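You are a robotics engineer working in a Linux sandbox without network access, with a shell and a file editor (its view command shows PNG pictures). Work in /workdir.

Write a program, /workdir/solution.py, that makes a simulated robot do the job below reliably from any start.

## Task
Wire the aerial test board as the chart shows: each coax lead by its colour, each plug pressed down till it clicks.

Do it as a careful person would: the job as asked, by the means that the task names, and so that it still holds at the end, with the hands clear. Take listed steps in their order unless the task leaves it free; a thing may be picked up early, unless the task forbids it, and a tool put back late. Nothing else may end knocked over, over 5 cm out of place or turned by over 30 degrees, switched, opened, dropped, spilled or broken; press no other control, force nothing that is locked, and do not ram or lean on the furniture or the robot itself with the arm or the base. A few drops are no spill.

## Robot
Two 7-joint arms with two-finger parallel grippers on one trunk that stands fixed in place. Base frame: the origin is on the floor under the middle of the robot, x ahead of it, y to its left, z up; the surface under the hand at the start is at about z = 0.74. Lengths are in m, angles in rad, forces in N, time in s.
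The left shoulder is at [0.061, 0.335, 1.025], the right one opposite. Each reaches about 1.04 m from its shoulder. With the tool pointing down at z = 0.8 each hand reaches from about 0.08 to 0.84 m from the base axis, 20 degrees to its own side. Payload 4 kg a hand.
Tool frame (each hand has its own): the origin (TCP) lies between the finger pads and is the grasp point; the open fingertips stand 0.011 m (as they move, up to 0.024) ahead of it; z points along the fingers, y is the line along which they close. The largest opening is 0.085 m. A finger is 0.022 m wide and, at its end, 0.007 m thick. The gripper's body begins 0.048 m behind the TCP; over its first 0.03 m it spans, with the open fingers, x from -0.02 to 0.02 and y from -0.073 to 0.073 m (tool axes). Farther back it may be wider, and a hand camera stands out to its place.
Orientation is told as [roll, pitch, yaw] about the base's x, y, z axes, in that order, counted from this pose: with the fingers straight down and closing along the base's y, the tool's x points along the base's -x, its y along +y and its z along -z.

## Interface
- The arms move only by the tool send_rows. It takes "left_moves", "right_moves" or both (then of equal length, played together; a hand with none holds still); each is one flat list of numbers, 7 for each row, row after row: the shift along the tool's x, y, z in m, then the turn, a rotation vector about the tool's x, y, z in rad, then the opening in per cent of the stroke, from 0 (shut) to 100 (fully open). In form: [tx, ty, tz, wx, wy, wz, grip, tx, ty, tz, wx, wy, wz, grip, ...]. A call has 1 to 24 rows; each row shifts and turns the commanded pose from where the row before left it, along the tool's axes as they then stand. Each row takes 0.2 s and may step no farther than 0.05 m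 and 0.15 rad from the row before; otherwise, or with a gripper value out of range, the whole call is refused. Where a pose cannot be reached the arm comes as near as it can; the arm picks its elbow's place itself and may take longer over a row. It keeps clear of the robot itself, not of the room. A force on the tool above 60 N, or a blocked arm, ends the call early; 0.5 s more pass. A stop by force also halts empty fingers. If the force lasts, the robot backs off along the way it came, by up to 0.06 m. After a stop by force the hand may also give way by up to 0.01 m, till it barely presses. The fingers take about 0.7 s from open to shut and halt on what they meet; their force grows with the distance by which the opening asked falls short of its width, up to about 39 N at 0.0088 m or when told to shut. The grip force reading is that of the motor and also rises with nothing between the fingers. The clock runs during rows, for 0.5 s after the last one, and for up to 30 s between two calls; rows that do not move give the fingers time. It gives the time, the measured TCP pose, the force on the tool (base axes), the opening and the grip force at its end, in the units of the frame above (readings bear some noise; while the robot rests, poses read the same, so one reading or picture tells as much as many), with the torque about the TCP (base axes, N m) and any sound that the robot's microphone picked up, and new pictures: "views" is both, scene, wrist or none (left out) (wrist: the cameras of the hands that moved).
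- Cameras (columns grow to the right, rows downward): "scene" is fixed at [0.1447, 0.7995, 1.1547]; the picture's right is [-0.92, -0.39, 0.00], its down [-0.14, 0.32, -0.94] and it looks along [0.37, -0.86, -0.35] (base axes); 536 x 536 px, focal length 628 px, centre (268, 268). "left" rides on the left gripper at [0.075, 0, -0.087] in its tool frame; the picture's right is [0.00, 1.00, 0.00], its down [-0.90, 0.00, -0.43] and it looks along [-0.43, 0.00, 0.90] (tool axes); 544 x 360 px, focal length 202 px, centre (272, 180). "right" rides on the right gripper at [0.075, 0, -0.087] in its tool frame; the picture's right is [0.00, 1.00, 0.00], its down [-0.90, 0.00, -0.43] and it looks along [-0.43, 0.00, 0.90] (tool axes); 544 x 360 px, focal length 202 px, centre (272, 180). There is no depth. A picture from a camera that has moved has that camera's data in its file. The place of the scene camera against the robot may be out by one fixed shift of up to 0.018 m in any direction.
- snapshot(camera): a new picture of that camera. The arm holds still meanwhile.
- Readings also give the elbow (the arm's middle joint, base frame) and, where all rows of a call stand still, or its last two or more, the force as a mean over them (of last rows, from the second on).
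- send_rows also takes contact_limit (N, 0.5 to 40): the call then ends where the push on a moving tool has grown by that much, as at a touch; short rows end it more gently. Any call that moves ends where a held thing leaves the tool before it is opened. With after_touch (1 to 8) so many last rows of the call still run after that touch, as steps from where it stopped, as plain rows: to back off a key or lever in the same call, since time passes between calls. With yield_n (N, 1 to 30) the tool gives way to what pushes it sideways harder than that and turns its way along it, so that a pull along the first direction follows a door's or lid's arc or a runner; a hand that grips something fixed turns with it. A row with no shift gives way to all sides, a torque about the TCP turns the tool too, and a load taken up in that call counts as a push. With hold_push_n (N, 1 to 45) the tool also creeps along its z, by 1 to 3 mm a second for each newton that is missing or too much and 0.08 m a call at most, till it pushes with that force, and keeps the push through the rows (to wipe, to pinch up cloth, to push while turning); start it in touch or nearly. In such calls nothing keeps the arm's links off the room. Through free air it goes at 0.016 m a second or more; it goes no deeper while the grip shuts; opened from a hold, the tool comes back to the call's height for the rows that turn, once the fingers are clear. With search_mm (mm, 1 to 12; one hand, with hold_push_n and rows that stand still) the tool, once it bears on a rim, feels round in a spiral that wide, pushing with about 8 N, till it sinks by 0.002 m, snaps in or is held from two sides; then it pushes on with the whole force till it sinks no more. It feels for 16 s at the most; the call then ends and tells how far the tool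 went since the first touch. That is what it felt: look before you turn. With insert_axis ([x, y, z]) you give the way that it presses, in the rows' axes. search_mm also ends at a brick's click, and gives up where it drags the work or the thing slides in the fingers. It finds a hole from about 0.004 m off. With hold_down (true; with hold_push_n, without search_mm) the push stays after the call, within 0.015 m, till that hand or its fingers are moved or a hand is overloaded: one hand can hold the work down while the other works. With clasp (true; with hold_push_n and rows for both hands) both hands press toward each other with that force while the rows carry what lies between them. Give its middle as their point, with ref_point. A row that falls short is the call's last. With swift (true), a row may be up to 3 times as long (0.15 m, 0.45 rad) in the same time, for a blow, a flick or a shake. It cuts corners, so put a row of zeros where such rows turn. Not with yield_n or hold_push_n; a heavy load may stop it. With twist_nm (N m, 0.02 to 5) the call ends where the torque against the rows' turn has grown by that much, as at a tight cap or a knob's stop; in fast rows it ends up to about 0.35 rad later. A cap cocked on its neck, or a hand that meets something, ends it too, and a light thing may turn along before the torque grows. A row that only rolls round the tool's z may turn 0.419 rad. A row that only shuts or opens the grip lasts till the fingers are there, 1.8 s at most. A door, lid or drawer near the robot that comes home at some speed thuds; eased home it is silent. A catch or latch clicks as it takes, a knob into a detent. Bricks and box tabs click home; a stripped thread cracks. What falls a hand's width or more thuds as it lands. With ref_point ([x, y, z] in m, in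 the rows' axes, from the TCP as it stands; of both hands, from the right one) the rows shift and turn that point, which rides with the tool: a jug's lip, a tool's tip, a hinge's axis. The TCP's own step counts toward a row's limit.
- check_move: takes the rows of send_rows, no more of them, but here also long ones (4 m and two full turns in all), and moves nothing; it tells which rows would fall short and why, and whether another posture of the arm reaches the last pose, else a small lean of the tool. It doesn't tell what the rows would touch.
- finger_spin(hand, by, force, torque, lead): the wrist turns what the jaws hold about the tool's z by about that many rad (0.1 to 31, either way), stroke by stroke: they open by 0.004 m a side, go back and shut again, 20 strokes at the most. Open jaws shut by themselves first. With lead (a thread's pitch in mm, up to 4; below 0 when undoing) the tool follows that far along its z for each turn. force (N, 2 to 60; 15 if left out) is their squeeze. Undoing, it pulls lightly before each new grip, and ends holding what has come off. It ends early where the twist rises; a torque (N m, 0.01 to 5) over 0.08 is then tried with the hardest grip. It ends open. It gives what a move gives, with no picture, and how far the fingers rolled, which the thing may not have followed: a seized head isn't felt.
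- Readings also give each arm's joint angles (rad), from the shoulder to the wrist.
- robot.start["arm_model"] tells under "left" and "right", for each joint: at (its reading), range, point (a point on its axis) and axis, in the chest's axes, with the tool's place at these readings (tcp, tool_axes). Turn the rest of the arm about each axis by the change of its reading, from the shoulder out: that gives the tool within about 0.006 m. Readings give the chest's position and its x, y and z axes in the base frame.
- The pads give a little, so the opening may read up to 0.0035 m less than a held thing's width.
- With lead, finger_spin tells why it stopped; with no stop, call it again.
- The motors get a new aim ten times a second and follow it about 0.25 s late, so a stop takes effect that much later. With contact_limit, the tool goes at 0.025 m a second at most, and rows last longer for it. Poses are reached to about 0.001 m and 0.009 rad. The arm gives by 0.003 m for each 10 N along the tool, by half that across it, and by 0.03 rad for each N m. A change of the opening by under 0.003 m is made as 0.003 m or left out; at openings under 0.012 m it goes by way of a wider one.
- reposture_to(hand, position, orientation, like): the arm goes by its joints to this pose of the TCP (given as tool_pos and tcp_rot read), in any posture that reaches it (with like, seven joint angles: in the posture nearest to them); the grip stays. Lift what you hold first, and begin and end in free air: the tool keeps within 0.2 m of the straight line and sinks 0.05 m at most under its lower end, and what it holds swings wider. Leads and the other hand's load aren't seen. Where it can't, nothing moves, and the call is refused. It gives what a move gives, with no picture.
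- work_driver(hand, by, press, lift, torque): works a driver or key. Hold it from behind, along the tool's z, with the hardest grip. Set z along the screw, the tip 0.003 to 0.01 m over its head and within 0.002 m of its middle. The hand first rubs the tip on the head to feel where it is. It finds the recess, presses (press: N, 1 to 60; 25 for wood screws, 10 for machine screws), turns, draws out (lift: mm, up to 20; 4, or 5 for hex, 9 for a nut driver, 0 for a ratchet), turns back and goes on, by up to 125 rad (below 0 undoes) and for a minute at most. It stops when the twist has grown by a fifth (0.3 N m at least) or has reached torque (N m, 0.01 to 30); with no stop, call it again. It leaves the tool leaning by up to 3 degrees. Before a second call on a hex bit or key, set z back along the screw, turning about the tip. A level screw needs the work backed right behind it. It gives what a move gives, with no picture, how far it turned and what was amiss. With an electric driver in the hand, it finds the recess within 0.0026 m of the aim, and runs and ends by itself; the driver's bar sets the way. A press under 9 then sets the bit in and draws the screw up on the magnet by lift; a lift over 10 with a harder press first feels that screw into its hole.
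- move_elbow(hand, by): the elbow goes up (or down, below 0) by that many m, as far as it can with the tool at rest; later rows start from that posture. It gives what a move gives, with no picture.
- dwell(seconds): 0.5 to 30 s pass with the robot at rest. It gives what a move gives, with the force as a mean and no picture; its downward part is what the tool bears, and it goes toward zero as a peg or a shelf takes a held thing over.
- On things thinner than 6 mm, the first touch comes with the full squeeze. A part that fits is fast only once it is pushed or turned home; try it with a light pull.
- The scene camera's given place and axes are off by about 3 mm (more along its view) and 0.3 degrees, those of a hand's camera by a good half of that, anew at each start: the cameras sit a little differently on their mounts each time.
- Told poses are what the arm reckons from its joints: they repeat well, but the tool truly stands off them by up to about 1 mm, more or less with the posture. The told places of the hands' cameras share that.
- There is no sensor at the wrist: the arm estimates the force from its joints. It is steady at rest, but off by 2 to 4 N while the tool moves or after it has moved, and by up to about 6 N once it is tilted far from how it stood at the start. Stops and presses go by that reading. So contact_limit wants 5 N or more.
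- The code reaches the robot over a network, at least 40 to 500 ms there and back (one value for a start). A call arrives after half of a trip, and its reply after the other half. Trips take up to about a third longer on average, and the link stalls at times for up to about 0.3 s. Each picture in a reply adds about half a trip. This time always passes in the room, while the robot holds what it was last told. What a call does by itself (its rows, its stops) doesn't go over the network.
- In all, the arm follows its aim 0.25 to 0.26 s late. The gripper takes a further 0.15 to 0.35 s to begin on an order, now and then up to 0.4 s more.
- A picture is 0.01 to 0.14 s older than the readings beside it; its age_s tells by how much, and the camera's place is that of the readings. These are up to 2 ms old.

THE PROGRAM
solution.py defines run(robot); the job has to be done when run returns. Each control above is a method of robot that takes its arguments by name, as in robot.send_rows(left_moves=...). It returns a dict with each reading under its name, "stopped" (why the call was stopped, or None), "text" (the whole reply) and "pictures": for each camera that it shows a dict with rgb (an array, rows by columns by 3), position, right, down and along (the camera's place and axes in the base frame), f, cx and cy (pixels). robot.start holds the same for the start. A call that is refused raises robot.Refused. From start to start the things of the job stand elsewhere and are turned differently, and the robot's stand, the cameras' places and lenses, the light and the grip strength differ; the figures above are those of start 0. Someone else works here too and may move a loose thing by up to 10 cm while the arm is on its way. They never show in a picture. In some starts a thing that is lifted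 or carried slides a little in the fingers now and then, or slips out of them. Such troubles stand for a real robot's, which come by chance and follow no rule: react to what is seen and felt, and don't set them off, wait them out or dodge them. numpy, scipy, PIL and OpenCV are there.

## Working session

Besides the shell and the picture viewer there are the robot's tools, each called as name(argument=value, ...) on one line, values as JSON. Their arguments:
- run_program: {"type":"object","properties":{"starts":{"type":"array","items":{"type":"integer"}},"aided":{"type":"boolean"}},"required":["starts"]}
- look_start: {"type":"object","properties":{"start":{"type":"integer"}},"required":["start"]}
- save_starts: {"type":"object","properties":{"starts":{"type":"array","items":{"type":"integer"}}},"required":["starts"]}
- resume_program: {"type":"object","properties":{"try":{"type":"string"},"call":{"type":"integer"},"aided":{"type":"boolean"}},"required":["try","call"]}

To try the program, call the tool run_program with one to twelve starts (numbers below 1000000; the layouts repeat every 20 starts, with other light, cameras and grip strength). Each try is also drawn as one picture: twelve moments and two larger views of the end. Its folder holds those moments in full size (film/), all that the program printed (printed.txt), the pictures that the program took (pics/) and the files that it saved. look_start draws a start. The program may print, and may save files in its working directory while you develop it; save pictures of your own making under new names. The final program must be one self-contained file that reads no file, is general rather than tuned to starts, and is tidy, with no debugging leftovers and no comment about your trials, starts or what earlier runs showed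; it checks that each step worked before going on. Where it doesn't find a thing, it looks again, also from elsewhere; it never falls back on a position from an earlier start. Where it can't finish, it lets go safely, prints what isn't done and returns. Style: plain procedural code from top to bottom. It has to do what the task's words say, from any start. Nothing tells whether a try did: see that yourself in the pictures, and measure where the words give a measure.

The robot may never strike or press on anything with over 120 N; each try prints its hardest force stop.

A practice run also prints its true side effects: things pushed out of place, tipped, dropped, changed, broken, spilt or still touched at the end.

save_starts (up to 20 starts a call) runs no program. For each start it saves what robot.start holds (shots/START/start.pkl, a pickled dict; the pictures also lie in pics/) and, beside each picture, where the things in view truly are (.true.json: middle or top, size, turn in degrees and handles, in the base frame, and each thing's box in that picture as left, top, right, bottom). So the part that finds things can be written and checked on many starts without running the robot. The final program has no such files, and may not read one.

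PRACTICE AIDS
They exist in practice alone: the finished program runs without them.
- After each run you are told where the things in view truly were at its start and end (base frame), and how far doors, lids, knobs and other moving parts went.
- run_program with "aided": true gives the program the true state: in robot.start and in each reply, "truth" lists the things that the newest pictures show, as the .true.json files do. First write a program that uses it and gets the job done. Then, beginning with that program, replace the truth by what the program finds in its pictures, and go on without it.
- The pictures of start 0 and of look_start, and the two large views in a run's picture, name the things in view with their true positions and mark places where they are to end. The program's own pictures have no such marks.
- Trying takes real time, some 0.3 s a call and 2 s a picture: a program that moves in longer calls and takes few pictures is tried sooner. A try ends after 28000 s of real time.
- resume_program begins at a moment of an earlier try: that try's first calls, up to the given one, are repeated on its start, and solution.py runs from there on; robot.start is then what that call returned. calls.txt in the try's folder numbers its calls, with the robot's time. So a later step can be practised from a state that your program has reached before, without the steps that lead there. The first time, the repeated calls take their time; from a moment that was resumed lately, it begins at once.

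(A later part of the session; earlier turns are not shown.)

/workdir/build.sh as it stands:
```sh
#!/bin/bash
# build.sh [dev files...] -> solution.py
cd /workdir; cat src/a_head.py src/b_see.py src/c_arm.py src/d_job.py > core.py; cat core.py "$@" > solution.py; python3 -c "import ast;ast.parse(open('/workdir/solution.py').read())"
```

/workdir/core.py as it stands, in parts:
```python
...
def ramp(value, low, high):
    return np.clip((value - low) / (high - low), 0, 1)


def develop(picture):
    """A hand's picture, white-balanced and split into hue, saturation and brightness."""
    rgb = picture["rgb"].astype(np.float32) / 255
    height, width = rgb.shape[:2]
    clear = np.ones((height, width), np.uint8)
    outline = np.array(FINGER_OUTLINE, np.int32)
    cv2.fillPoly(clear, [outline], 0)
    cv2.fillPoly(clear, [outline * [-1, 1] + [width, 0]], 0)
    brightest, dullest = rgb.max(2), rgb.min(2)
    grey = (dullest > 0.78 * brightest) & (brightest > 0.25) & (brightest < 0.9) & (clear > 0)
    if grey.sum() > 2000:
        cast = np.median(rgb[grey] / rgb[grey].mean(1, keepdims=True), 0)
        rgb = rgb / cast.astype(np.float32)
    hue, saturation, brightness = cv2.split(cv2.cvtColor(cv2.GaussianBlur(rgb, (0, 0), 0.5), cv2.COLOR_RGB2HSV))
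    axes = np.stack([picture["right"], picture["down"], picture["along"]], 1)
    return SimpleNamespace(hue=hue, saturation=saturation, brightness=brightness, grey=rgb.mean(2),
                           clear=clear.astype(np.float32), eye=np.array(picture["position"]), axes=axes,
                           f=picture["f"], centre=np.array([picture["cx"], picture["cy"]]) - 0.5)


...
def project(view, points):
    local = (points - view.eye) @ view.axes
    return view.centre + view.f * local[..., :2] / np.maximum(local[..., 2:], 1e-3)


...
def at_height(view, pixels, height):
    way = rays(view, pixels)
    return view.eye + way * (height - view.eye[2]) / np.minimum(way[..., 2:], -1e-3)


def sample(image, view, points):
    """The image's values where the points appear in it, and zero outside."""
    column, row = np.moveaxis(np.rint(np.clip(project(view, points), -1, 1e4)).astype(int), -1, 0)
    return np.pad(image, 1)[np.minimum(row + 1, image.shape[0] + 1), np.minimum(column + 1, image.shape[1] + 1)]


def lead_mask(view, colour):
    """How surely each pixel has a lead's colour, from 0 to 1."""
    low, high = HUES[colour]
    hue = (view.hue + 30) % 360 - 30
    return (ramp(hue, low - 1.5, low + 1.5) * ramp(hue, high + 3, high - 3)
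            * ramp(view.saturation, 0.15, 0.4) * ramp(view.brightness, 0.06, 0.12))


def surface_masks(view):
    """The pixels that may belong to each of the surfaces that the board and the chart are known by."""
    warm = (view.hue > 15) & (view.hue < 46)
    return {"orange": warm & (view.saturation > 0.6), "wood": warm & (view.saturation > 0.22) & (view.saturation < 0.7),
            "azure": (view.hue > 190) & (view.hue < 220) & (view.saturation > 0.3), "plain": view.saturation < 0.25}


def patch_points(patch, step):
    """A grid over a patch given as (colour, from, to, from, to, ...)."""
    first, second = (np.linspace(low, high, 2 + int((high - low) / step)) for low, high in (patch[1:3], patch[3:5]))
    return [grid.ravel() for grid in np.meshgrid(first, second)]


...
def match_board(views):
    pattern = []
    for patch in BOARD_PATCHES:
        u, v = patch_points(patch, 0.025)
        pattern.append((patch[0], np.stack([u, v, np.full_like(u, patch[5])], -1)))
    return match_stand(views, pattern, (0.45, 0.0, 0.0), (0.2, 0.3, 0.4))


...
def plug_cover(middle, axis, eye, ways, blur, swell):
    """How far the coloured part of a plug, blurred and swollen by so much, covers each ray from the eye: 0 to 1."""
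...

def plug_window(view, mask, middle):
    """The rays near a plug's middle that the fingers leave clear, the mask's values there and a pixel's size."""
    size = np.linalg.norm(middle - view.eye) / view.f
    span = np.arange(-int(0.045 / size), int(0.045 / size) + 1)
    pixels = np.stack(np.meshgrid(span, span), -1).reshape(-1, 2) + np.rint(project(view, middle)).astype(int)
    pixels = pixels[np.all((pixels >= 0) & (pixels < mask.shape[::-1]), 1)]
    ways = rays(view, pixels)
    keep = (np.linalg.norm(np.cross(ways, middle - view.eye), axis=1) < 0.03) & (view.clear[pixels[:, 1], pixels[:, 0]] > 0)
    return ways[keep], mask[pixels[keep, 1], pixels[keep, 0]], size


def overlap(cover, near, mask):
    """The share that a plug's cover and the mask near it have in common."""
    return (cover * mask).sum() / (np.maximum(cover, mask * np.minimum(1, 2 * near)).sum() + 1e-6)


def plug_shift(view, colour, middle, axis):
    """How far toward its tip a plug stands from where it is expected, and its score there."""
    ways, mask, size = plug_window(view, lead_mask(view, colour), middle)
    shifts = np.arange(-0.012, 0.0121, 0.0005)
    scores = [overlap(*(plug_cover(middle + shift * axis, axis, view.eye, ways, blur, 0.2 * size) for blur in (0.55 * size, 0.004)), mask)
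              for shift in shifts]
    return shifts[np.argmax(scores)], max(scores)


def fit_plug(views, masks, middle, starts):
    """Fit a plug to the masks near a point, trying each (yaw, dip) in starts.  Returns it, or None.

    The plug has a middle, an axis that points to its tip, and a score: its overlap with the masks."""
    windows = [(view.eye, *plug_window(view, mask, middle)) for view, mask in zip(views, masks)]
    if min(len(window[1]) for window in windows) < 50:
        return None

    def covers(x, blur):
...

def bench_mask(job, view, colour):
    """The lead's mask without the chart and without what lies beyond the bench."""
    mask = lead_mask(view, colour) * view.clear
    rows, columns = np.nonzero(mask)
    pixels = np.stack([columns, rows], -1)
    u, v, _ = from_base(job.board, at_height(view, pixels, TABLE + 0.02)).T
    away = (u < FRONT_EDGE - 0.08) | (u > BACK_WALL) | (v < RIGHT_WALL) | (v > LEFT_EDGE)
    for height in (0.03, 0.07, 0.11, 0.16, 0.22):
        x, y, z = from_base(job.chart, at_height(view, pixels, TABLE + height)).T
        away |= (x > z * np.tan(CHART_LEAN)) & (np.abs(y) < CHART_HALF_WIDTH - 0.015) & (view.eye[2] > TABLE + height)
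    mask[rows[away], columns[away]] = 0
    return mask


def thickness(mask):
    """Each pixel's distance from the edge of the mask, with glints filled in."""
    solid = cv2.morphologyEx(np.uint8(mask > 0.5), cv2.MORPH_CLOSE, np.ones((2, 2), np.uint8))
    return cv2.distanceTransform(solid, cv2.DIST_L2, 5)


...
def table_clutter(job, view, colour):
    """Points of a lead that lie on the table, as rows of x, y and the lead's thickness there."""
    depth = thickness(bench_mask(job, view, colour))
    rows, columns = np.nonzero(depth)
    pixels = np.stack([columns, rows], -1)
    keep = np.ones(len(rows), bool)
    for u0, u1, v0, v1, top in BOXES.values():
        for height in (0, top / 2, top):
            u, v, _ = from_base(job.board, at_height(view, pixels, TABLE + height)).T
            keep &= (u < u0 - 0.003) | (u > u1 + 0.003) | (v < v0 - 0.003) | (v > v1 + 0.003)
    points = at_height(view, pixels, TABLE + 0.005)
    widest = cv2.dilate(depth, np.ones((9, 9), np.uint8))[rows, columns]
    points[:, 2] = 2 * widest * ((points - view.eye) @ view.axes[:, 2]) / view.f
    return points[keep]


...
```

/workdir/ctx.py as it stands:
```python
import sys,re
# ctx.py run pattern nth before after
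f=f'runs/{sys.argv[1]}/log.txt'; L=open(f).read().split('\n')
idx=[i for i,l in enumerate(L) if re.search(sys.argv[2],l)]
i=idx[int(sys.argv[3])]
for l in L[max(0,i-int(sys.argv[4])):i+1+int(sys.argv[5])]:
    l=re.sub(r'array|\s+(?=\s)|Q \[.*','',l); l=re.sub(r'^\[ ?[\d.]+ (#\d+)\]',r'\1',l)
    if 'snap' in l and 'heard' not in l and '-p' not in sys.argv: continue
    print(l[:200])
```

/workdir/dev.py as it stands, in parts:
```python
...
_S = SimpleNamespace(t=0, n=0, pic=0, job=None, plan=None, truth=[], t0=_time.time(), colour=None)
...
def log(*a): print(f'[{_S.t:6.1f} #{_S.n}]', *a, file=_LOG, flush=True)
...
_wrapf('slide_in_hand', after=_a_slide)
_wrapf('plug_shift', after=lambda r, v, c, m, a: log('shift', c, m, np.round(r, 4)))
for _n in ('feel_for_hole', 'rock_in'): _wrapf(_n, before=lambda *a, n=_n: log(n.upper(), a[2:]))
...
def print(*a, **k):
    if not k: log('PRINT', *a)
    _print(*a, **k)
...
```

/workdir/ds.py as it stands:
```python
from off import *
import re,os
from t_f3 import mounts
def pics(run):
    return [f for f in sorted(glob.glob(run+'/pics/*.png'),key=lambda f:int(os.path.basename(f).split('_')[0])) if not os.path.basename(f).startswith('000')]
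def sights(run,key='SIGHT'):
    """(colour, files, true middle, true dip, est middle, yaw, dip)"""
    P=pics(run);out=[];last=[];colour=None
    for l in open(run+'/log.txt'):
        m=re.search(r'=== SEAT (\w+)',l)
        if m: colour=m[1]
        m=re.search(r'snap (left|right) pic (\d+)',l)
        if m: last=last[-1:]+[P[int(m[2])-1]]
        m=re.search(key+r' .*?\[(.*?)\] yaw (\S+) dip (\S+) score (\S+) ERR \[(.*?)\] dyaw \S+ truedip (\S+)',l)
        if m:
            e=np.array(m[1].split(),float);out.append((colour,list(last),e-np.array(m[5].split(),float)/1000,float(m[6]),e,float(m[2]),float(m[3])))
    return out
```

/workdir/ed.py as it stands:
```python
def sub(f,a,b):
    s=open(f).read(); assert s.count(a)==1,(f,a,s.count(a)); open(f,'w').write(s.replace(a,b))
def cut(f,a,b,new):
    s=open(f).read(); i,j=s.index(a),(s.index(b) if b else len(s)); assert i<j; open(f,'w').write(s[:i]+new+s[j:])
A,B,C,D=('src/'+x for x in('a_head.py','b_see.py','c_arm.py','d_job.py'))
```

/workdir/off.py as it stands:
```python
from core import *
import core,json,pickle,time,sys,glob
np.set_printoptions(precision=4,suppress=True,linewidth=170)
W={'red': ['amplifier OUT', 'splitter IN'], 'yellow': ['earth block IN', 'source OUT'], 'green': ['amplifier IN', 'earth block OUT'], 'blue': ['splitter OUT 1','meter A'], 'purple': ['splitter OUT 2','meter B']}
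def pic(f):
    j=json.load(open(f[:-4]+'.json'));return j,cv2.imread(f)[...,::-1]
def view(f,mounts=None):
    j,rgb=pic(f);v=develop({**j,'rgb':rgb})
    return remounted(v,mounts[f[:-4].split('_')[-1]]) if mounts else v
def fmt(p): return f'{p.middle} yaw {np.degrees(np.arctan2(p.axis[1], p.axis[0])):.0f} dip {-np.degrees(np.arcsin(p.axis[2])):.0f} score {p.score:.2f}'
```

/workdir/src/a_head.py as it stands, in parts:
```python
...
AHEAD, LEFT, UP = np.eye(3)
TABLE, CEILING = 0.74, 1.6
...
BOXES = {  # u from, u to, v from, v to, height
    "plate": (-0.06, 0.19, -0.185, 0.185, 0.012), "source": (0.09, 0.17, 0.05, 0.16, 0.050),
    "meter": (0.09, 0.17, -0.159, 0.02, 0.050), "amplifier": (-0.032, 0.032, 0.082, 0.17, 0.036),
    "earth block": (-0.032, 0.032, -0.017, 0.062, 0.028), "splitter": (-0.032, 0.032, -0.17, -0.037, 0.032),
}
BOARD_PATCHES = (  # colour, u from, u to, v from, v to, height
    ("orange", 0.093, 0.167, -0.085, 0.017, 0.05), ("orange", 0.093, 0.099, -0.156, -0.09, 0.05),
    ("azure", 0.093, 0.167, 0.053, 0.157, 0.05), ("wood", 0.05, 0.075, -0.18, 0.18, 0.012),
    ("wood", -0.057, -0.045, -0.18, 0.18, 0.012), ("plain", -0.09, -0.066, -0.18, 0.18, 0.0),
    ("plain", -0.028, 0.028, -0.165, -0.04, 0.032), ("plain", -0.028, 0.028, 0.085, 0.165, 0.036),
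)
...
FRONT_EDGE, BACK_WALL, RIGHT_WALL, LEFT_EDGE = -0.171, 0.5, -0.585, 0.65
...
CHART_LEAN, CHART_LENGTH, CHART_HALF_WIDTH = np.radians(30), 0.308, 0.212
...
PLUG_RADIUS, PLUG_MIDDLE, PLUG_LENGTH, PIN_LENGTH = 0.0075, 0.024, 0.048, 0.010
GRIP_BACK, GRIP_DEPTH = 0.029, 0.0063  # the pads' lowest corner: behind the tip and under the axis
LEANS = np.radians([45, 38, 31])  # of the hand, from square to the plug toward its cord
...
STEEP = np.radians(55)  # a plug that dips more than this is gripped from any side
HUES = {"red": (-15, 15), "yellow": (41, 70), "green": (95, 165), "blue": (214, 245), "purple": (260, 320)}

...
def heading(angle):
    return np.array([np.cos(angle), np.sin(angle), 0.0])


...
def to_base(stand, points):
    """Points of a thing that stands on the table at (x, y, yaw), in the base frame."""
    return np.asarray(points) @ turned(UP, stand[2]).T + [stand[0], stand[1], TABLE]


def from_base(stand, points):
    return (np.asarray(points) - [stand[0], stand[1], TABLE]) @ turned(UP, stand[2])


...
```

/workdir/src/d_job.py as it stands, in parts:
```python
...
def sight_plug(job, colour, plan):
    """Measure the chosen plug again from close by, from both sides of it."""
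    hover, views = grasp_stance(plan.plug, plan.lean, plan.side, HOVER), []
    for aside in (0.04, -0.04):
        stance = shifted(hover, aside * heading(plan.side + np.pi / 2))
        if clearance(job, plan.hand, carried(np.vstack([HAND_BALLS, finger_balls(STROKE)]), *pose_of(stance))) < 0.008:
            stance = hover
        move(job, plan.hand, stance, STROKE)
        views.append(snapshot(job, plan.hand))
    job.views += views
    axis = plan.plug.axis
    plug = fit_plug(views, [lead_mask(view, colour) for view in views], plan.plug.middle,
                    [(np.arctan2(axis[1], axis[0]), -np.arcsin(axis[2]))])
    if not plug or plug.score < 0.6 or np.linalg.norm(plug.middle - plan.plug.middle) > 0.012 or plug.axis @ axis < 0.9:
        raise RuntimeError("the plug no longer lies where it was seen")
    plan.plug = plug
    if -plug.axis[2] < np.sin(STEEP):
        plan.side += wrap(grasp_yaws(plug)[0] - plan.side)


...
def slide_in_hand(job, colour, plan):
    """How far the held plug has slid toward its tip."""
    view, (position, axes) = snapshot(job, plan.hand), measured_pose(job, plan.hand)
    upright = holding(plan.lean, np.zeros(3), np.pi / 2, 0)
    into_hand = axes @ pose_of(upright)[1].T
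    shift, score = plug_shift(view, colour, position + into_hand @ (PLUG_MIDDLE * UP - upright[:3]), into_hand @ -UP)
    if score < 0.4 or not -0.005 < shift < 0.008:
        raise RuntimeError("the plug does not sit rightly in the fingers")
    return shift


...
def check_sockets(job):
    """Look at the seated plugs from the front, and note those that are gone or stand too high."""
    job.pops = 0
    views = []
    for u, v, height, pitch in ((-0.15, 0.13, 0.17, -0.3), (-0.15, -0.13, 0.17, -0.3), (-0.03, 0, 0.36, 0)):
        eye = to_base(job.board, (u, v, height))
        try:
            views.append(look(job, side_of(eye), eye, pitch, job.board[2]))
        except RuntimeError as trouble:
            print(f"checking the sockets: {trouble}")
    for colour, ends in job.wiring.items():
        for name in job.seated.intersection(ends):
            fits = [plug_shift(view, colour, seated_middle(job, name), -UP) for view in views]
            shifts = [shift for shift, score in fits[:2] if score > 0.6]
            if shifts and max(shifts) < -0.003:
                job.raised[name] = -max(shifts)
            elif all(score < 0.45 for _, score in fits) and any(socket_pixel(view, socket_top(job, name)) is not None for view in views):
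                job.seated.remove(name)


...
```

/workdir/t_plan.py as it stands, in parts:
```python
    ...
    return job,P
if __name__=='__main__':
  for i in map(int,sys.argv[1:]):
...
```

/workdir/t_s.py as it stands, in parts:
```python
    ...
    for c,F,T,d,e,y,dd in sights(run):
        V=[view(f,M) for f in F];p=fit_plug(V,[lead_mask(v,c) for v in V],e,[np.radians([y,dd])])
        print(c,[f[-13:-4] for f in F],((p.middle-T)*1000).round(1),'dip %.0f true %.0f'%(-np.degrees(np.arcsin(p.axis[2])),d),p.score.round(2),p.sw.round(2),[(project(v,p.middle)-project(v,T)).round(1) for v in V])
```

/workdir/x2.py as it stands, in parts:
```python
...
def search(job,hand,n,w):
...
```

View /workdir/v/v.png

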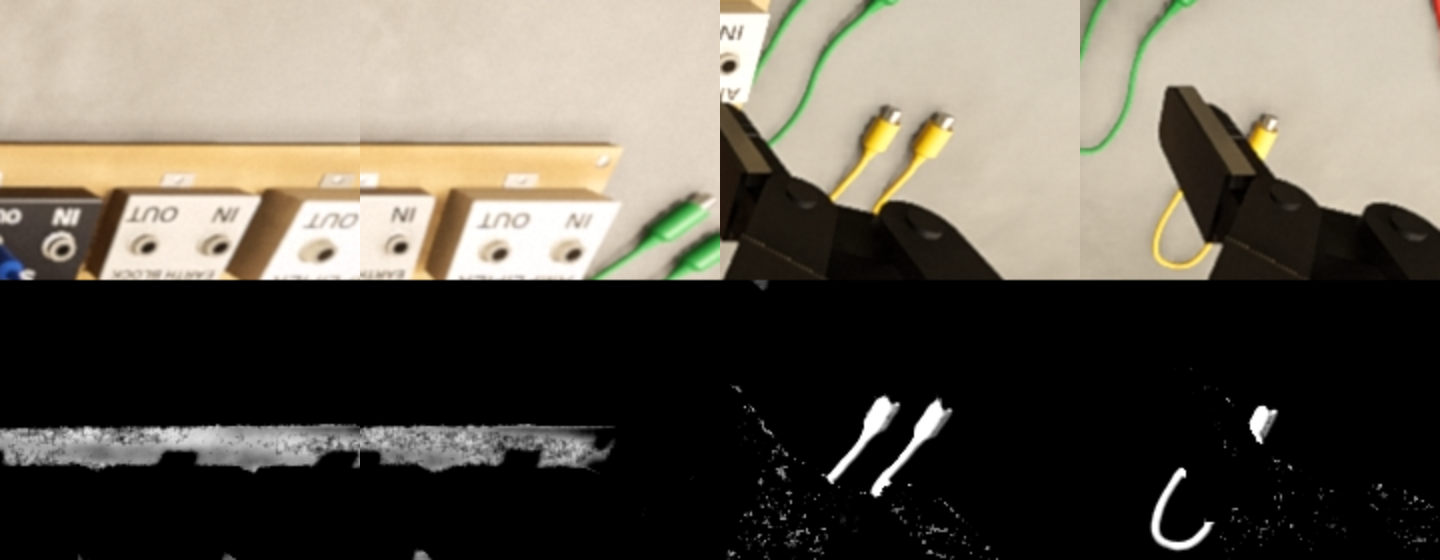

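```bash
cd /workdir && python3 - <<'E'
from ds import *
import os
for s,a,b in ((1,340,394),(7,255,305)):
    P=pics(f'runs/015_start{s}');L=open(f'runs/015_start{s}/log.txt').read().split('\n')
    T=np.array([0.354,0.335,0.747]) if s==1 else np.array([0.61,0.313,0.747])
    out=[]
    for l in L:
        m=re.search(r'#(\d+)\].*snap (\w+) pic (\d+)',l)
        if m and a<int(m[1])<=b:
            f=P[int(m[3])-1];v=view(f);out.append(f'{os.path.basename(f)[:-9]}:{v.eye.round(2)}{project(v,T).astype(int)}')
    print(' '.join(out))
E
grep -m1 BOARD runs/015_start1/log.txt | cut -c1-60; grep -m1 BOARD runs/015_start7/log.txt | cut -c1-60
```

```text
394_:[ 0.29 -0.11  1.  ][619 141] 397_:[ 0.29 -0.25  1.  ][731 142] 400_:[0.29 0.01 1.  ][529 141] 402_:[ 0.29 -0.13  1.  ][640 141] 406:[0.29 0.1  1.  ][455 139] 408:[ 0.29 -0.04  1.  ][566 139] 410:[0.29 0.24 1.  ][345 140] 412:[0.29 0.1  1.  ][455 140] 416:[0.29 0.34 1.  ][269 140] 418:[0.29 0.2  1.  ][379 140] 420:[0.29 0.41 1.  ][211 140] 422:[0.29 0.27 1.  ][321 140] 424:[0.45 0.13 1.  ][495 -25] 427:[ 0.45 -0.01  1.1 ][523   9] 430:[0.33 0.37 1.  ][243 106] 432:[0.33 0.23 1.  ][362 105] 434:[0.38 0.38 1.  ][225  52] 437:[0.38 0.24 1.  ][356  51] 442_:[ 0.38 -0.3   1.  ][859  54] 444_:[ 0.38 -0.44  1.  ][988  53]
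304:[0.39 0.13 1.  ][384 235] 306:[ 0.39 -0.01  1.  ][470 236] 308:[0.39 0.26 1.  ][304 235] 310:[0.39 0.12 1.  ][392 235] 312:[0.39 0.1  1.  ][406 235] 314:[ 0.39 -0.04  1.  ][493 235] 319_:[ 0.39 -0.03  1.  ][485 234] 321_:[ 0.39 -0.17  1.  ][573 234] 323_:[ 0.39 -0.16  1.  ][571 234] 325_:[ 0.39 -0.3   1.  ][658 233] 327_:[ 0.39 -0.29  1.  ][650 233] 329_:[ 0.39 -0.43  1.  ][739 233] 331_:[ 0.39 -0.36  1.  ][697 234] 335_:[ 0.39 -0.5   1.  ][778 232] 337_:[ 0.39 -0.36  1.  ][691 232] 339_:[ 0.39 -0.5   1.  ][776 232] 342_:[ 0.39 -0.08  1.  ][516 234] 344_:[ 0.39 -0.22  1.  ][606 232] 347_:[0.53 0.04 1.  ][479 152] 350_:[ 0.53 -0.1   1.1 ][505 134]
[  37.5 #19] BOARD [ 0.4194 -0.0356  0.0006] {'left': array(
[  45.6 #22] BOARD [ 0.5205 -0.0351  0.0027] {'left': array(
```

```bash
cd /workdir && python3 - <<'E'
from ds import *
ims=[]
for f in ('runs/015_start1/pics/416_left.png','runs/015_start1/pics/418_left.png'):
    v=view(f);im=cv2.imread(f);m=np.repeat((lead_mask(v,'yellow')*255).astype(np.uint8)[...,None],3,2)
    p=project(v,np.array([0.354,0.315,0.747])).astype(int)
    ims.append(cv2.resize(np.hstack([a[p[1]-60:p[1]+90,p[0]-80:p[0]+80] for a in (im,m)]),None,fx=2.3,fy=2.3))
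    for t in ([0.354,0.335,0.747],[0.355,0.292,0.747]):
        p=project(v,np.array(t)).astype(int);print(v.hue[p[1],p[0]-5:p[0]+6].round(),v.saturation[p[1],p[0]-5:p[0]+6].round(2))
cv2.imwrite('v/v.png',np.hstack(ims))
E
```

```text
[42. 46. 48. 49. 50. 51. 52. 52. 52. 52. 50.] [0.66 0.81 0.88 0.86 0.77 0.67 0.63 0.66 0.73 0.78 0.74]
[49. 51. 53. 55. 58. 58. 57. 55. 53. 51. 49.] [0.52 0.64 0.64 0.57 0.48 0.46 0.51 0.61 0.71 0.76 0.73]
[46. 50. 53. 57. 62. 69. 77. 82. 83. 78. 75.] [0.84 0.85 0.81 0.7  0.54 0.4  0.28 0.22 0.21 0.25 0.3 ]
[48. 52. 55. 59. 64. 70. 74. 73. 69. 66. 62.] [0.79 0.83 0.76 0.64 0.5  0.39 0.34 0.36 0.42 0.45 0.4 ]
```

View /workdir/v/v.png

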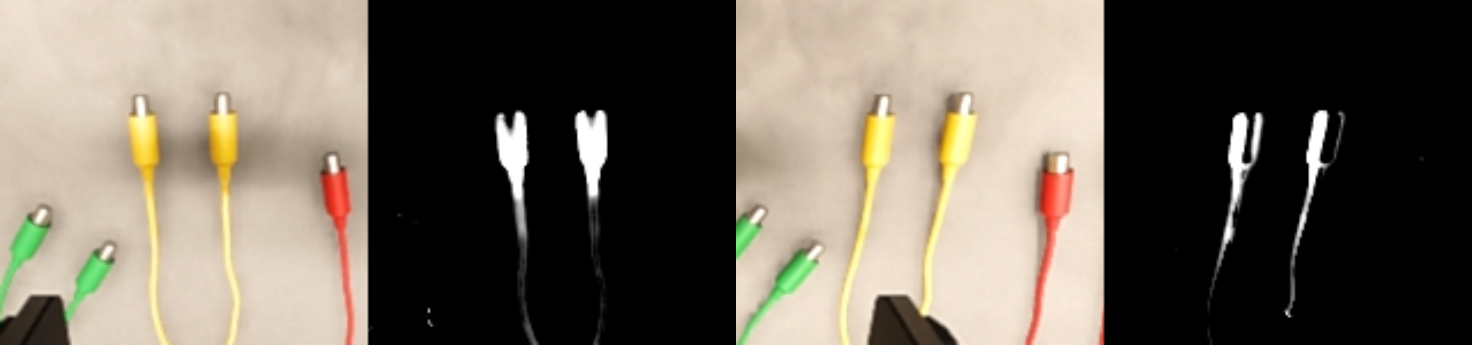

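save_starts(starts=[101,102,103,104,105,106,107,108,109,110,111,112,113,114,115,116,117,118,119,120])

```text
shots/101: start.pkl, pics/000_scene.true.json, pics/000_right.true.json, pics/000_left.true.json
shots/102: start.pkl, pics/000_scene.true.json, pics/000_right.true.json, pics/000_left.true.json
shots/103: start.pkl, pics/000_scene.true.json, pics/000_right.true.json, pics/000_left.true.json
shots/104: start.pkl, pics/000_scene.true.json, pics/000_right.true.json, pics/000_left.true.json
shots/105: start.pkl, pics/000_scene.true.json, pics/000_right.true.json, pics/000_left.true.json
shots/106: start.pkl, pics/000_scene.true.json, pics/000_right.true.json, pics/000_left.true.json
shots/107: start.pkl, pics/000_scene.true.json, pics/000_right.true.json, pics/000_left.true.json
shots/108: start.pkl, pics/000_scene.true.json, pics/000_right.true.json, pics/000_left.true.json
shots/109: start.pkl, pics/000_scene.true.json, pics/000_right.true.json, pics/000_left.true.json
shots/110: start.pkl, pics/000_scene.true.json, pics/000_right.true.json, pics/000_left.true.json
shots/111: start.pkl, pics/000_scene.true.json, pics/000_right.true.json, pics/000_left.true.json
shots/112: start.pkl, pics/000_scene.true.json, pics/000_right.true.json, pics/000_left.true.json
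shots/113: start.pkl, pics/000_scene.true.json, pics/000_right.true.json, pics/000_left.true.json
shots/114: start.pkl, pics/000_scene.true.json, pics/000_right.true.json, pics/000_left.true.json
shots/115: start.pkl, pics/000_scene.true.json, pics/000_right.true.json, pics/000_left.true.json
shots/116: start.pkl, pics/000_scene.true.json, pics/000_right.true.json, pics/000_left.true.json
shots/117: start.pkl, pics/000_scene.true.json, pics/000_right.true.json, pics/000_left.true.json
shots/118: start.pkl, pics/000_scene.true.json, pics/000_right.true.json, pics/000_left.true.json
shots/119: start.pkl, pics/000_scene.true.json, pics/000_right.true.json, pics/000_left.true.json
shots/120: start.pkl, pics/000_scene.true.json, pics/000_right.true.json, pics/000_left.true.json
```

```bash
cd /workdir && ls shots | tr '\n' ' '; ls shots/3/pics; python3 -c "
import json;j=json.load(open('shots/3/pics/000_left.true.json'));print(type(j));print(str(j)[:1200])"; python3 -c "import matplotlib;print(matplotlib.__version__)"
```

```text
0 1 10 101 102 103 104 105 106 107 108 109 11 110 111 112 113 114 115 116 117 118 119 12 120 13 14 15 16 17 18 19 2 3 4 5 6 7 8 9 000_left.json
000_left.png
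000_left.true.json
000_right.json
000_right.png
000_right.true.json
000_scene.json
000_scene.png
000_scene.true.json
<class 'dict'>
{'time_s': 0.0, 'things': [{'name': 'yellow coax lead', 'centre': [0.445, 0.36, 0.743], 'corners': [[0.366, 0.369, 0.747], [0.373, 0.326, 0.747], [0.504, 0.353, 0.742], [0.504, 0.384, 0.742]], 'top_z': 0.748, 'box': [302, 63, 336, 149]}, {'name': 'yellow coax plug', 'centre': [0.343, 0.365, 0.747], 'size': [0.015, 0.015, 0.048], 'yaw': -81.0, 'tilt': 90, 'foot_top_z': [0.74, 0.755], 'box': [325, 26, 335, 63]}, {'name': 'yellow coax plug', 'centre': [0.351, 0.322, 0.747], 'size': [0.015, 0.015, 0.048], 'yaw': -81.0, 'tilt': 90, 'foot_top_z': [0.74, 0.755], 'box': [297, 32, 308, 68]}, {'name': 'green coax lead', 'centre': [0.539, 0.278, 0.743], 'corners': [[0.461, 0.266, 0.747], [0.48, 0.226, 0.747], [0.602, 0.292, 0.742], [0.589, 0.319, 0.742]], 'top_z': 0.748, 'box': [245, 123, 294, 192]}, {'name': 'green coax plug', 'centre': [0.44, 0.256, 0.747], 'size': [0.015, 0.015, 0.048], 'yaw': -65.0, 'tilt': 90, 'foot_top_z': [0.74, 0.755], 'box': [253, 96, 269, 124]}, {'name': 'green coax plug', 'centre': [0.459, 0.216, 0.747], 'size': [0.015, 0.015, 0.048], 'yaw': -65.0, 'tilt': 90, 'foot_top_z': [0.74, 0.755], 'box': [231, 108, 247, 134]}, {'name': 'red coax lead', 'centre': [0.623, 0.4Traceback (most recent call last):
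  File "<string>", line 1, in <module>
    import matplotlib;print(matplotlib.__version__)
    ^^^^^^^^^^^^^^^^^
ModuleNotFoundError: No module named 'matplotlib'
```

```bash
cd /workdir && python3 - <<'E'
from ed import *
sub(B,"rgb = rgb / cast.astype(np.float32)","rgb = np.minimum(rgb / cast * cast.max(), 1).astype(np.float32)")
E
./build.sh && cat > t_col.py <<'E'
from ds import *
def truth(s):
    T={}
    for c in('left','right','scene'):
        for t in json.load(open(f'shots/{s}/pics/000_{c}.true.json'))['things']: T[(t['name'],tuple(t['centre']))]=t
    return list(T.values())
boards={}
def items():
    for s in list(range(20))+list(range(101,121)):
        yield s,[f'shots/{s}/pics/000_{c}.png' for c in('left','right')]
    for s in (0,1,2,4,7,8):
        yield s,pics(f'runs/015_start{s}')[:6]
    yield 1,['runs/015_start1/pics/%d_left.png'%k for k in(410,412,416,418,420,422)]
    yield 7,['runs/015_start7/pics/%d_left.png'%k for k in(304,306,308)]
D={k:[] for k in list(HUES)+['wood','orange','azure']}
for s,fs in items():
    T=truth(s);vs=[view(f) for f in fs]
    if s%20 not in boards: boards[s%20]=match_board(vs)[0]
    for v in vs:
        def add(k,pts):
            ok=sample(v.clear,v,pts)>0
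            D[k]+=list(np.c_[sample(v.hue,v,pts),sample(v.saturation,v,pts),sample(v.brightness,v,pts)][ok])
        for t in T:
            if t['name'].endswith('plug'):
                a=heading(np.radians(t['yaw']-90));n=np.cross(a,UP)
                add(t['name'].split()[0],np.array([np.array(t['centre'])+x*a+y*n for x in(-.008,0,.008) for y in(-.003,0,.003)]))
        for p in BOARD_PATCHES:
            if p[0] in D and p[1]!=0.05:
                u,w=patch_points(p,0.03);add(p[0],to_base(boards[s%20],np.stack([u,w,u*0+p[5]],-1)))
col=dict(red=(0,0,255),yellow=(0,200,200),green=(0,160,0),blue=(255,0,0),purple=(200,0,200),wood=(60,60,60),orange=(0,110,255),azure=(255,200,0))
im=np.full((2,330,1300,3),255,np.uint8)
def X(h):
    h=(h+30)%360-30
    return int(np.interp(h,[-30,15,75,330],[0,130,700,1300]))
for h in (-15,15,20,30,35,40,45,50,60,70,95,165,200,214,245,260,320):
    for k in(0,1): cv2.line(im[k],(X(h),0),(X(h),330),(220,220,220));cv2.putText(im[k],str(h),(X(h)-8,325),0,.35,(0,0,0))
for k,d in D.items():
    for h,s,b in d:
        cv2.circle(im[0],(X(h),int(305-300*s)),1,col[k],-1)
        if s>0.2: cv2.circle(im[1],(X(h),int(305-300*b)),1,col[k],-1)
cv2.imwrite('v/v.png',np.vstack(im));pickle.dump(boards,open('boards.pkl','wb'))
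E
python3 t_col.py
```

```text
(no output)
```

View /workdir/v/v.png

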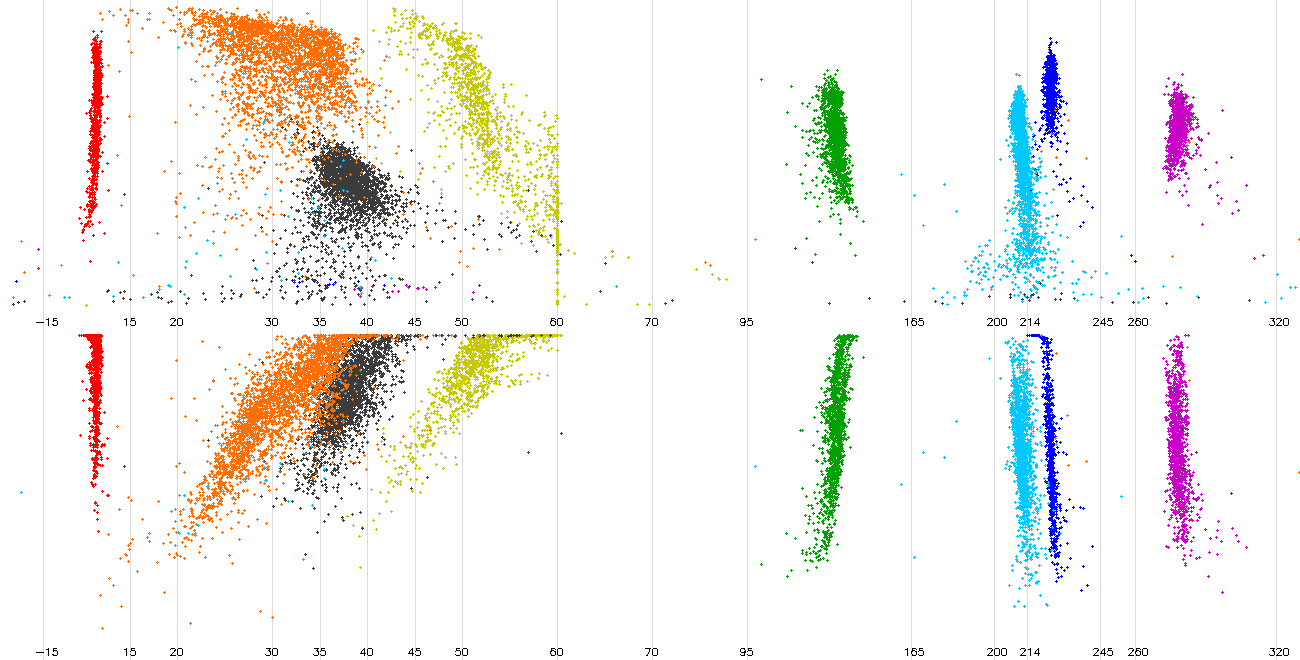

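```bash
cd /workdir && python3 - <<'E'
from ed import *
sub(B,"""        rgb = np.minimum(rgb / cast * cast.max(), 1).astype(np.float32)
    hue, saturation, brightness = cv2.split(cv2.cvtColor(cv2.GaussianBlur(rgb, (0, 0), 0.5), cv2.COLOR_RGB2HSV))
""","""        balanced = rgb / cast.astype(np.float32)
        rgb = np.where(rgb > 0.98, balanced.max(2, keepdims=True), balanced)
    hue, saturation, brightness = cv2.split(cv2.cvtColor(cv2.GaussianBlur(rgb, (0, 0), 0.5), cv2.COLOR_RGB2HSV))
    hue -= (hue < 75) * 14.5 * (brightness - 0.65)  # the camera makes bright warm colours yellower
""")
cut(B,"def lead_mask(","def surface_masks",'''def lead_mask(view, colour, slack=0):
    """How surely each pixel has a lead's colour, from 0 to 1; slack widens the hues, for a lead in the shade."""
    low, high = HUES[colour]
    hue = (view.hue - (low + high) / 2 + 180) % 360 - 180
    strength = view.saturation * (1 + ramp(view.brightness, 0.85, 0.95))
    return (ramp((high - low) / 2 + slack - np.abs(hue), -1.5, 1.5) * ramp(strength, 0.15, 0.4)
            * ramp(view.brightness, 0.06 - 0.002 * slack, 0.12 - 0.003 * slack))


''')
sub(A,'"blue": (214, 245), "purple": (260, 320)','"blue": (217, 248), "purple": (258, 330)')
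sub(A,'"red": (-15, 15)','"red": (-15, 17)')
cut(B,"def bench_mask(","def thickness",'''def over_board(job, view, pixels):
    """Which of the pixels show the board or lie in front of it."""
    over = np.zeros(len(pixels), bool)
    for u0, u1, v0, v1, top in BOXES.values():
        for height in (0, top / 2, top):
            u, v, _ = from_base(job.board, at_height(view, pixels, TABLE + height)).T
            over |= (u > u0 - 0.003) & (u < u1 + 0.003) & (v > v0 - 0.003) & (v < v1 + 0.003)
    return over


def bench_mask(job, view, colour):
    """The lead's mask without the chart, the board's pale colours and what lies beyond the bench."""
    mask = lead_mask(view, colour) * view.clear
    rows, columns = np.nonzero(mask)
    pixels = np.stack([columns, rows], -1)
    u, v, _ = from_base(job.board, at_height(view, pixels, TABLE + 0.02)).T
    away = (u < FRONT_EDGE - 0.08) | (u > BACK_WALL) | (v < RIGHT_WALL) | (v > LEFT_EDGE)
    if colour in ("yellow", "blue"):
        away |= over_board(job, view, pixels) & (view.saturation[rows, columns] < 0.45)
    for height in (0.03, 0.07, 0.11, 0.16, 0.22):
        x, y, z = from_base(job.chart, at_height(view, pixels, TABLE + height)).T
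        away |= (x > z * np.tan(CHART_LEAN)) & (np.abs(y) < CHART_HALF_WIDTH - 0.015) & (view.eye[2] > TABLE + height)
    mask[rows[away], columns[away]] = 0
    return mask


''')
sub(B,"""    keep = np.ones(len(rows), bool)
    for u0, u1, v0, v1, top in BOXES.values():
        for height in (0, top / 2, top):
            u, v, _ = from_base(job.board, at_height(view, pixels, TABLE + height)).T
            keep &= (u < u0 - 0.003) | (u > u1 + 0.003) | (v < v0 - 0.003) | (v > v1 + 0.003)
""","")
sub(B,"return points[keep]","return points[~over_board(job, view, pixels)]")
sub(B,"def plug_shift(view, colour, middle, axis):","def plug_shift(view, mask, middle, axis):")
sub(B,"plug_window(view, lead_mask(view, colour), middle)","plug_window(view, mask, middle)")
sub(D,"plug_shift(view, colour, position","plug_shift(view, lead_mask(view, colour, 15), position")
sub(D,"plug_shift(view, colour, seated","plug_shift(view, lead_mask(view, colour), seated")
sub(D,"[lead_mask(view, colour) for view in views], plan","[bench_mask(job, view, colour) for view in views], plan")
sub('dev.py',"lambda r, v, c, m, a: log('shift', c, m,","lambda r, v, c, m, a: log('shift', _S.colour, m,")
E
./build.sh; cat > t_hand.py <<'E'
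from ds import *
rows=[]
for s in (0,1,2,4,7,8):
    P=pics(f'runs/015_start{s}');last=None;M=None
    st=pickle.load(open(sorted(glob.glob(f'runs/015_start{s}/state_*.pkl'))[0],'rb'))[0]
    L=open(f'runs/015_start{s}/log.txt').read().split('\n')
    for i,l in enumerate(L):
        m=re.search(r'snap (left|right) pic (\d+)',l)
        if m: last=int(m[2])
        m=re.search(r'\] shift (\w+) \[(.*?)\] \[(.*?)\]',l)
        if m and float(m[2].split()[2])>0.813 and 'snap' in L[i-1]:
            v=view(P[last-1],st['mounts']);mid=np.array(m[2].split(),float)
            rows.append((s,m[1],P[last-1],v,mid))
if __name__=='__main__':
  for slack in(0,8,15):
    R=np.array([plug_shift(v,lead_mask(v,c,slack),mid,-UP) for s,c,f,v,mid in rows])
    print(slack,[(c,np.percentile(R[[r[1]==c for r in rows],1],[0,10,25,50]).round(2)) for c in HUES],((R[:,1]<.4)|(R[:,0]<-.005)|(R[:,0]>.008)).sum(),len(R))
  bad=[k for k in np.argsort(R[:,1])[:8]]+[k for k in np.argsort(-abs(R[:,0]+.001)) if R[k,1]>R[np.argsort(R[:,1])[7],1]][:8]
  ims=[]
  for k in bad:
    s,c,f,v,mid=rows[k];sh,sc=R[k];m=lead_mask(v,c,15);im=cv2.imread(f)
    a=np.clip((im[150:290,237:307]/255.)**0.6*255,0,255).astype(np.uint8);b=np.repeat((m[150:290,237:307]*255).astype(np.uint8)[...,None],3,2)
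    t=cv2.resize(np.vstack([a,b]),None,fx=1.4,fy=1.4);cv2.putText(t,f'{s} {sc:.2f} {sh*1000:.0f}',(0,12),0,0.4,(0,255,255),1);ims.append(t)
  cv2.imwrite('v/v.png',np.hstack(ims))
E
python3 t_hand.py;  python3 ctx.py 015_start0 "green lead: the plug was not gripped" 0 22 0 | grep -vE "repo" | cut -c1-170
```

```text
0 [('red', array([0.32, 0.4 , 0.66, 0.83])), ('yellow', array([0.46, 0.72, 0.79, 0.83])), ('green', array([0.26, 0.46, 0.65, 0.69])), ('blue', array([0.  , 0.11, 0.14, 0.43])), ('purple', array([0.  , 0.22, 0.28, 0.44]))] 55 178
8 [('red', array([0.48, 0.53, 0.76, 0.85])), ('yellow', array([0.52, 0.78, 0.78, 0.81])), ('green', array([0.42, 0.6 , 0.72, 0.76])), ('blue', array([0.  , 0.16, 0.19, 0.48])), ('purple', array([0.  , 0.3 , 0.38, 0.56]))] 51 178
15 [('red', array([0.57, 0.65, 0.79, 0.84])), ('yellow', array([0.54, 0.76, 0.77, 0.79])), ('green', array([0.59, 0.71, 0.78, 0.82])), ('blue', array([0.  , 0.21, 0.24, 0.55])), ('purple', array([0.  , 0.39, 0.47, 0.69]))] 44 178
#658 send l [0.4156, -0.038, 0.9315] [ 0. -45. 45.] F [-1.9, -2.8, 1.6] gap 0.0849 
#658 === SEAT green real 1157
#663 FOUND green [0.5082 0.1253 0.7537] yaw -101 dip -4 score 0.77 ERR [ 1.2 -1.7 6.7] dyaw 3 truedip 0
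#663 PLAN left amplifier IN tilt 0 cost 7.8 lean 31 gyaw 79 yaw 15 gap 0.023 land [0.4195 0.3031] plug [0.5082 0.1253 0.7537]
#665 send l [0.4715, 0.1453, 0.8529] [ 0. 35. 79.] F [0.4, -1.3, -4.1] gap 0.0849 
#667 send l [0.5496, 0.1294, 0.8526] [ 0. 35. 79.] F [0.0, 0.0, -4.1] gap 0.0849 
#668 SIGHT [0.5093 0.1259 0.7493] yaw -100 dip -9 score 0.77 ERR [ 2.3 -1.1 2.3] dyaw 4 truedip 0
#669 send l [0.5115, 0.1412, 0.8381] [ 0. 39. 80.] F [-0.4, -1.4, -1.1] gap 0.0228 
#670 send l [0.5113, 0.1381, 0.7871] [ 0. 40. 80.] F [2.2, 1.5, -1.1] gap 0.0228 
#671 send l [0.5118, 0.137, 0.7806] [-1. 40. 80.] F [-1.1, -1.1, -0.3] gap 0.0228 stopped in row 1 (left hand): the force on the tool changed by as much as was asked; the
#672 send l [0.5121, 0.1378, 0.7807] [ 0. 40. 80.] F [0.9, -1.2, -0.7] gap 0.0228 
#673 send l [0.5165, 0.1659, 0.8148] [ 1. 40. 80.] F [0.1, 0.0, -5.0] gap 0.0228 
#674 send l [0.5218, 0.19, 0.906] [ 1. 40. 80.] F [1.1, -1.8, -3.1] gap 0.0228 
#675 send l [0.5218, 0.1899, 0.9057] [ 1. 40. 80.] F [1.0, -1.7, -2.9] gap 0.0849 
#675 PRINT green lead: the plug was not gripped cleanly
```

View /workdir/v/v.png

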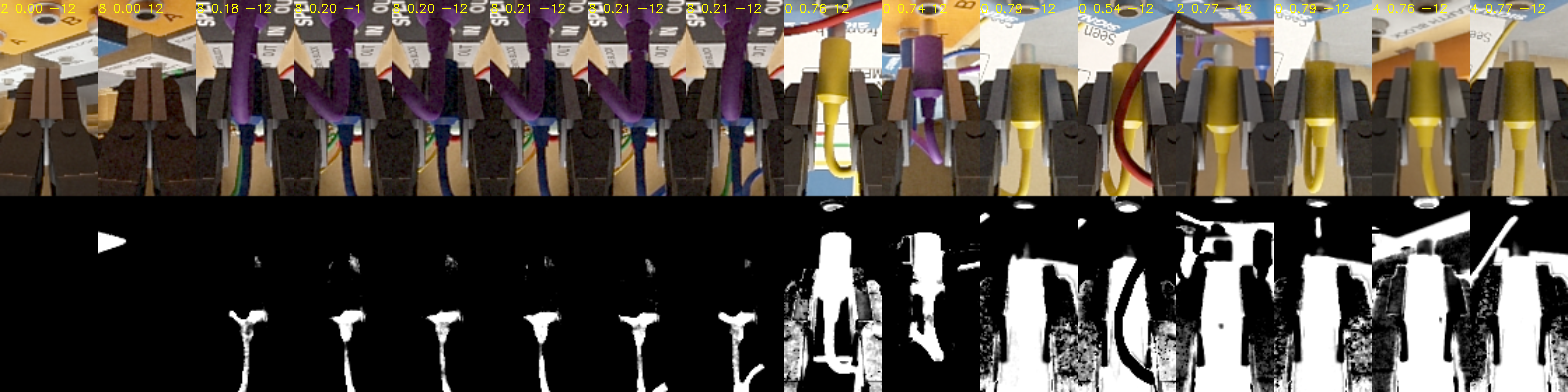

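```bash
cd /workdir && python3 - <<'E'
from ed import *
cut(B,"def lead_mask(","def surface_masks",'''def lead_mask(view, colour):
    """How surely each pixel has a lead's colour, from 0 to 1."""
    low, high = HUES[colour]
    hue = (view.hue - (low + high) / 2 + 180) % 360 - 180
    strength = view.saturation * (1 + ramp(view.brightness, 0.85, 0.95))
    return ramp((high - low) / 2 - np.abs(hue), -1.5, 1.5) * ramp(strength, 0.15, 0.4) * ramp(view.brightness, 0.05, 0.1)


''')
cut(B,"def plug_shift(","def fit_plug",'''def plug_shift(view, colour, middle, axis):
    """How far toward its tip a plug stands from where it is expected, and its score there.

    This goes by the plug's shoulder, which catches the light when the barrel is in the shade."""
    ways, mask, size = plug_window(view, lead_mask(view, colour), middle - SHOULDER * axis)
    shifts, scores = np.arange(-0.014, 0.0141, 0.0005), []
    for shift in shifts:
        near = np.linalg.norm(np.cross(ways, middle + (shift - SHOULDER) * axis - view.eye), axis=1) < 0.0085
        covers = (plug_cover(middle + shift * axis, axis, view.eye, ways[near], blur, 0.2 * size) for blur in (0.55 * size, 0.004))
        scores.append(overlap(*covers, mask[near]))
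    return shifts[np.argmax(scores)], max(scores)


''')
sub(A,"GRIP_BACK, GRIP_DEPTH =","SHOULDER = 0.016  # behind the plug's middle\nGRIP_BACK, GRIP_DEPTH =")
sub(D,"plug_shift(view, lead_mask(view, colour, 15), position","plug_shift(view, colour, position")
sub(D,"plug_shift(view, lead_mask(view, colour), seated","plug_shift(view, colour, seated")
sub('t_hand.py',"plug_shift(v,lead_mask(v,c,slack),mid,-UP)","plug_shift(v,c,mid,-UP)")
sub('t_hand.py',"in(0,8,15)","in(0,)")
sub('t_hand.py',"lead_mask(v,c,15)","lead_mask(v,c)")
sub('t_hand.py',"  bad=[k","  print(np.unique((R[:,0]*1000).round(1),return_counts=True))\n  bad=[k")
sub('t_hand.py',"[:8]]+[k","[2:6]]+[k");sub('t_hand.py',"[7],1]][:8]","[5],1]][:12]")
E
./build.sh; python3 t_hand.py
```

```text
0 [('red', array([0.61, 0.74, 0.81, 0.88])), ('yellow', array([0.49, 0.82, 0.86, 0.88])), ('green', array([0.54, 0.73, 0.79, 0.8 ])), ('blue', array([0.  , 0.35, 0.45, 0.69])), ('purple', array([0.  , 0.52, 0.6 , 0.72]))] 22 178
(array([-14. ,  -9.5,  -6.5,  -5.5,  -4.5,  -4. ,  -3.5,  -3. ,  -2.5,  -2. ,  -1.5,  -1. ,  -0.5,   0. ,   0.5,   1. ,   1.5,   2. ,   2.5,   3. ,   3.5,   4.5,   5. ,
         8. ,   9. ,   9.5,  10.5,  11.5,  13. ,  14. ]), array([ 2,  1,  1,  1,  1,  2,  6,  3,  4,  7,  7, 13, 15, 15, 17, 25, 19, 18,  5,  2,  1,  1,  1,  1,  2,  1,  1,  1,  1,  4]))
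```

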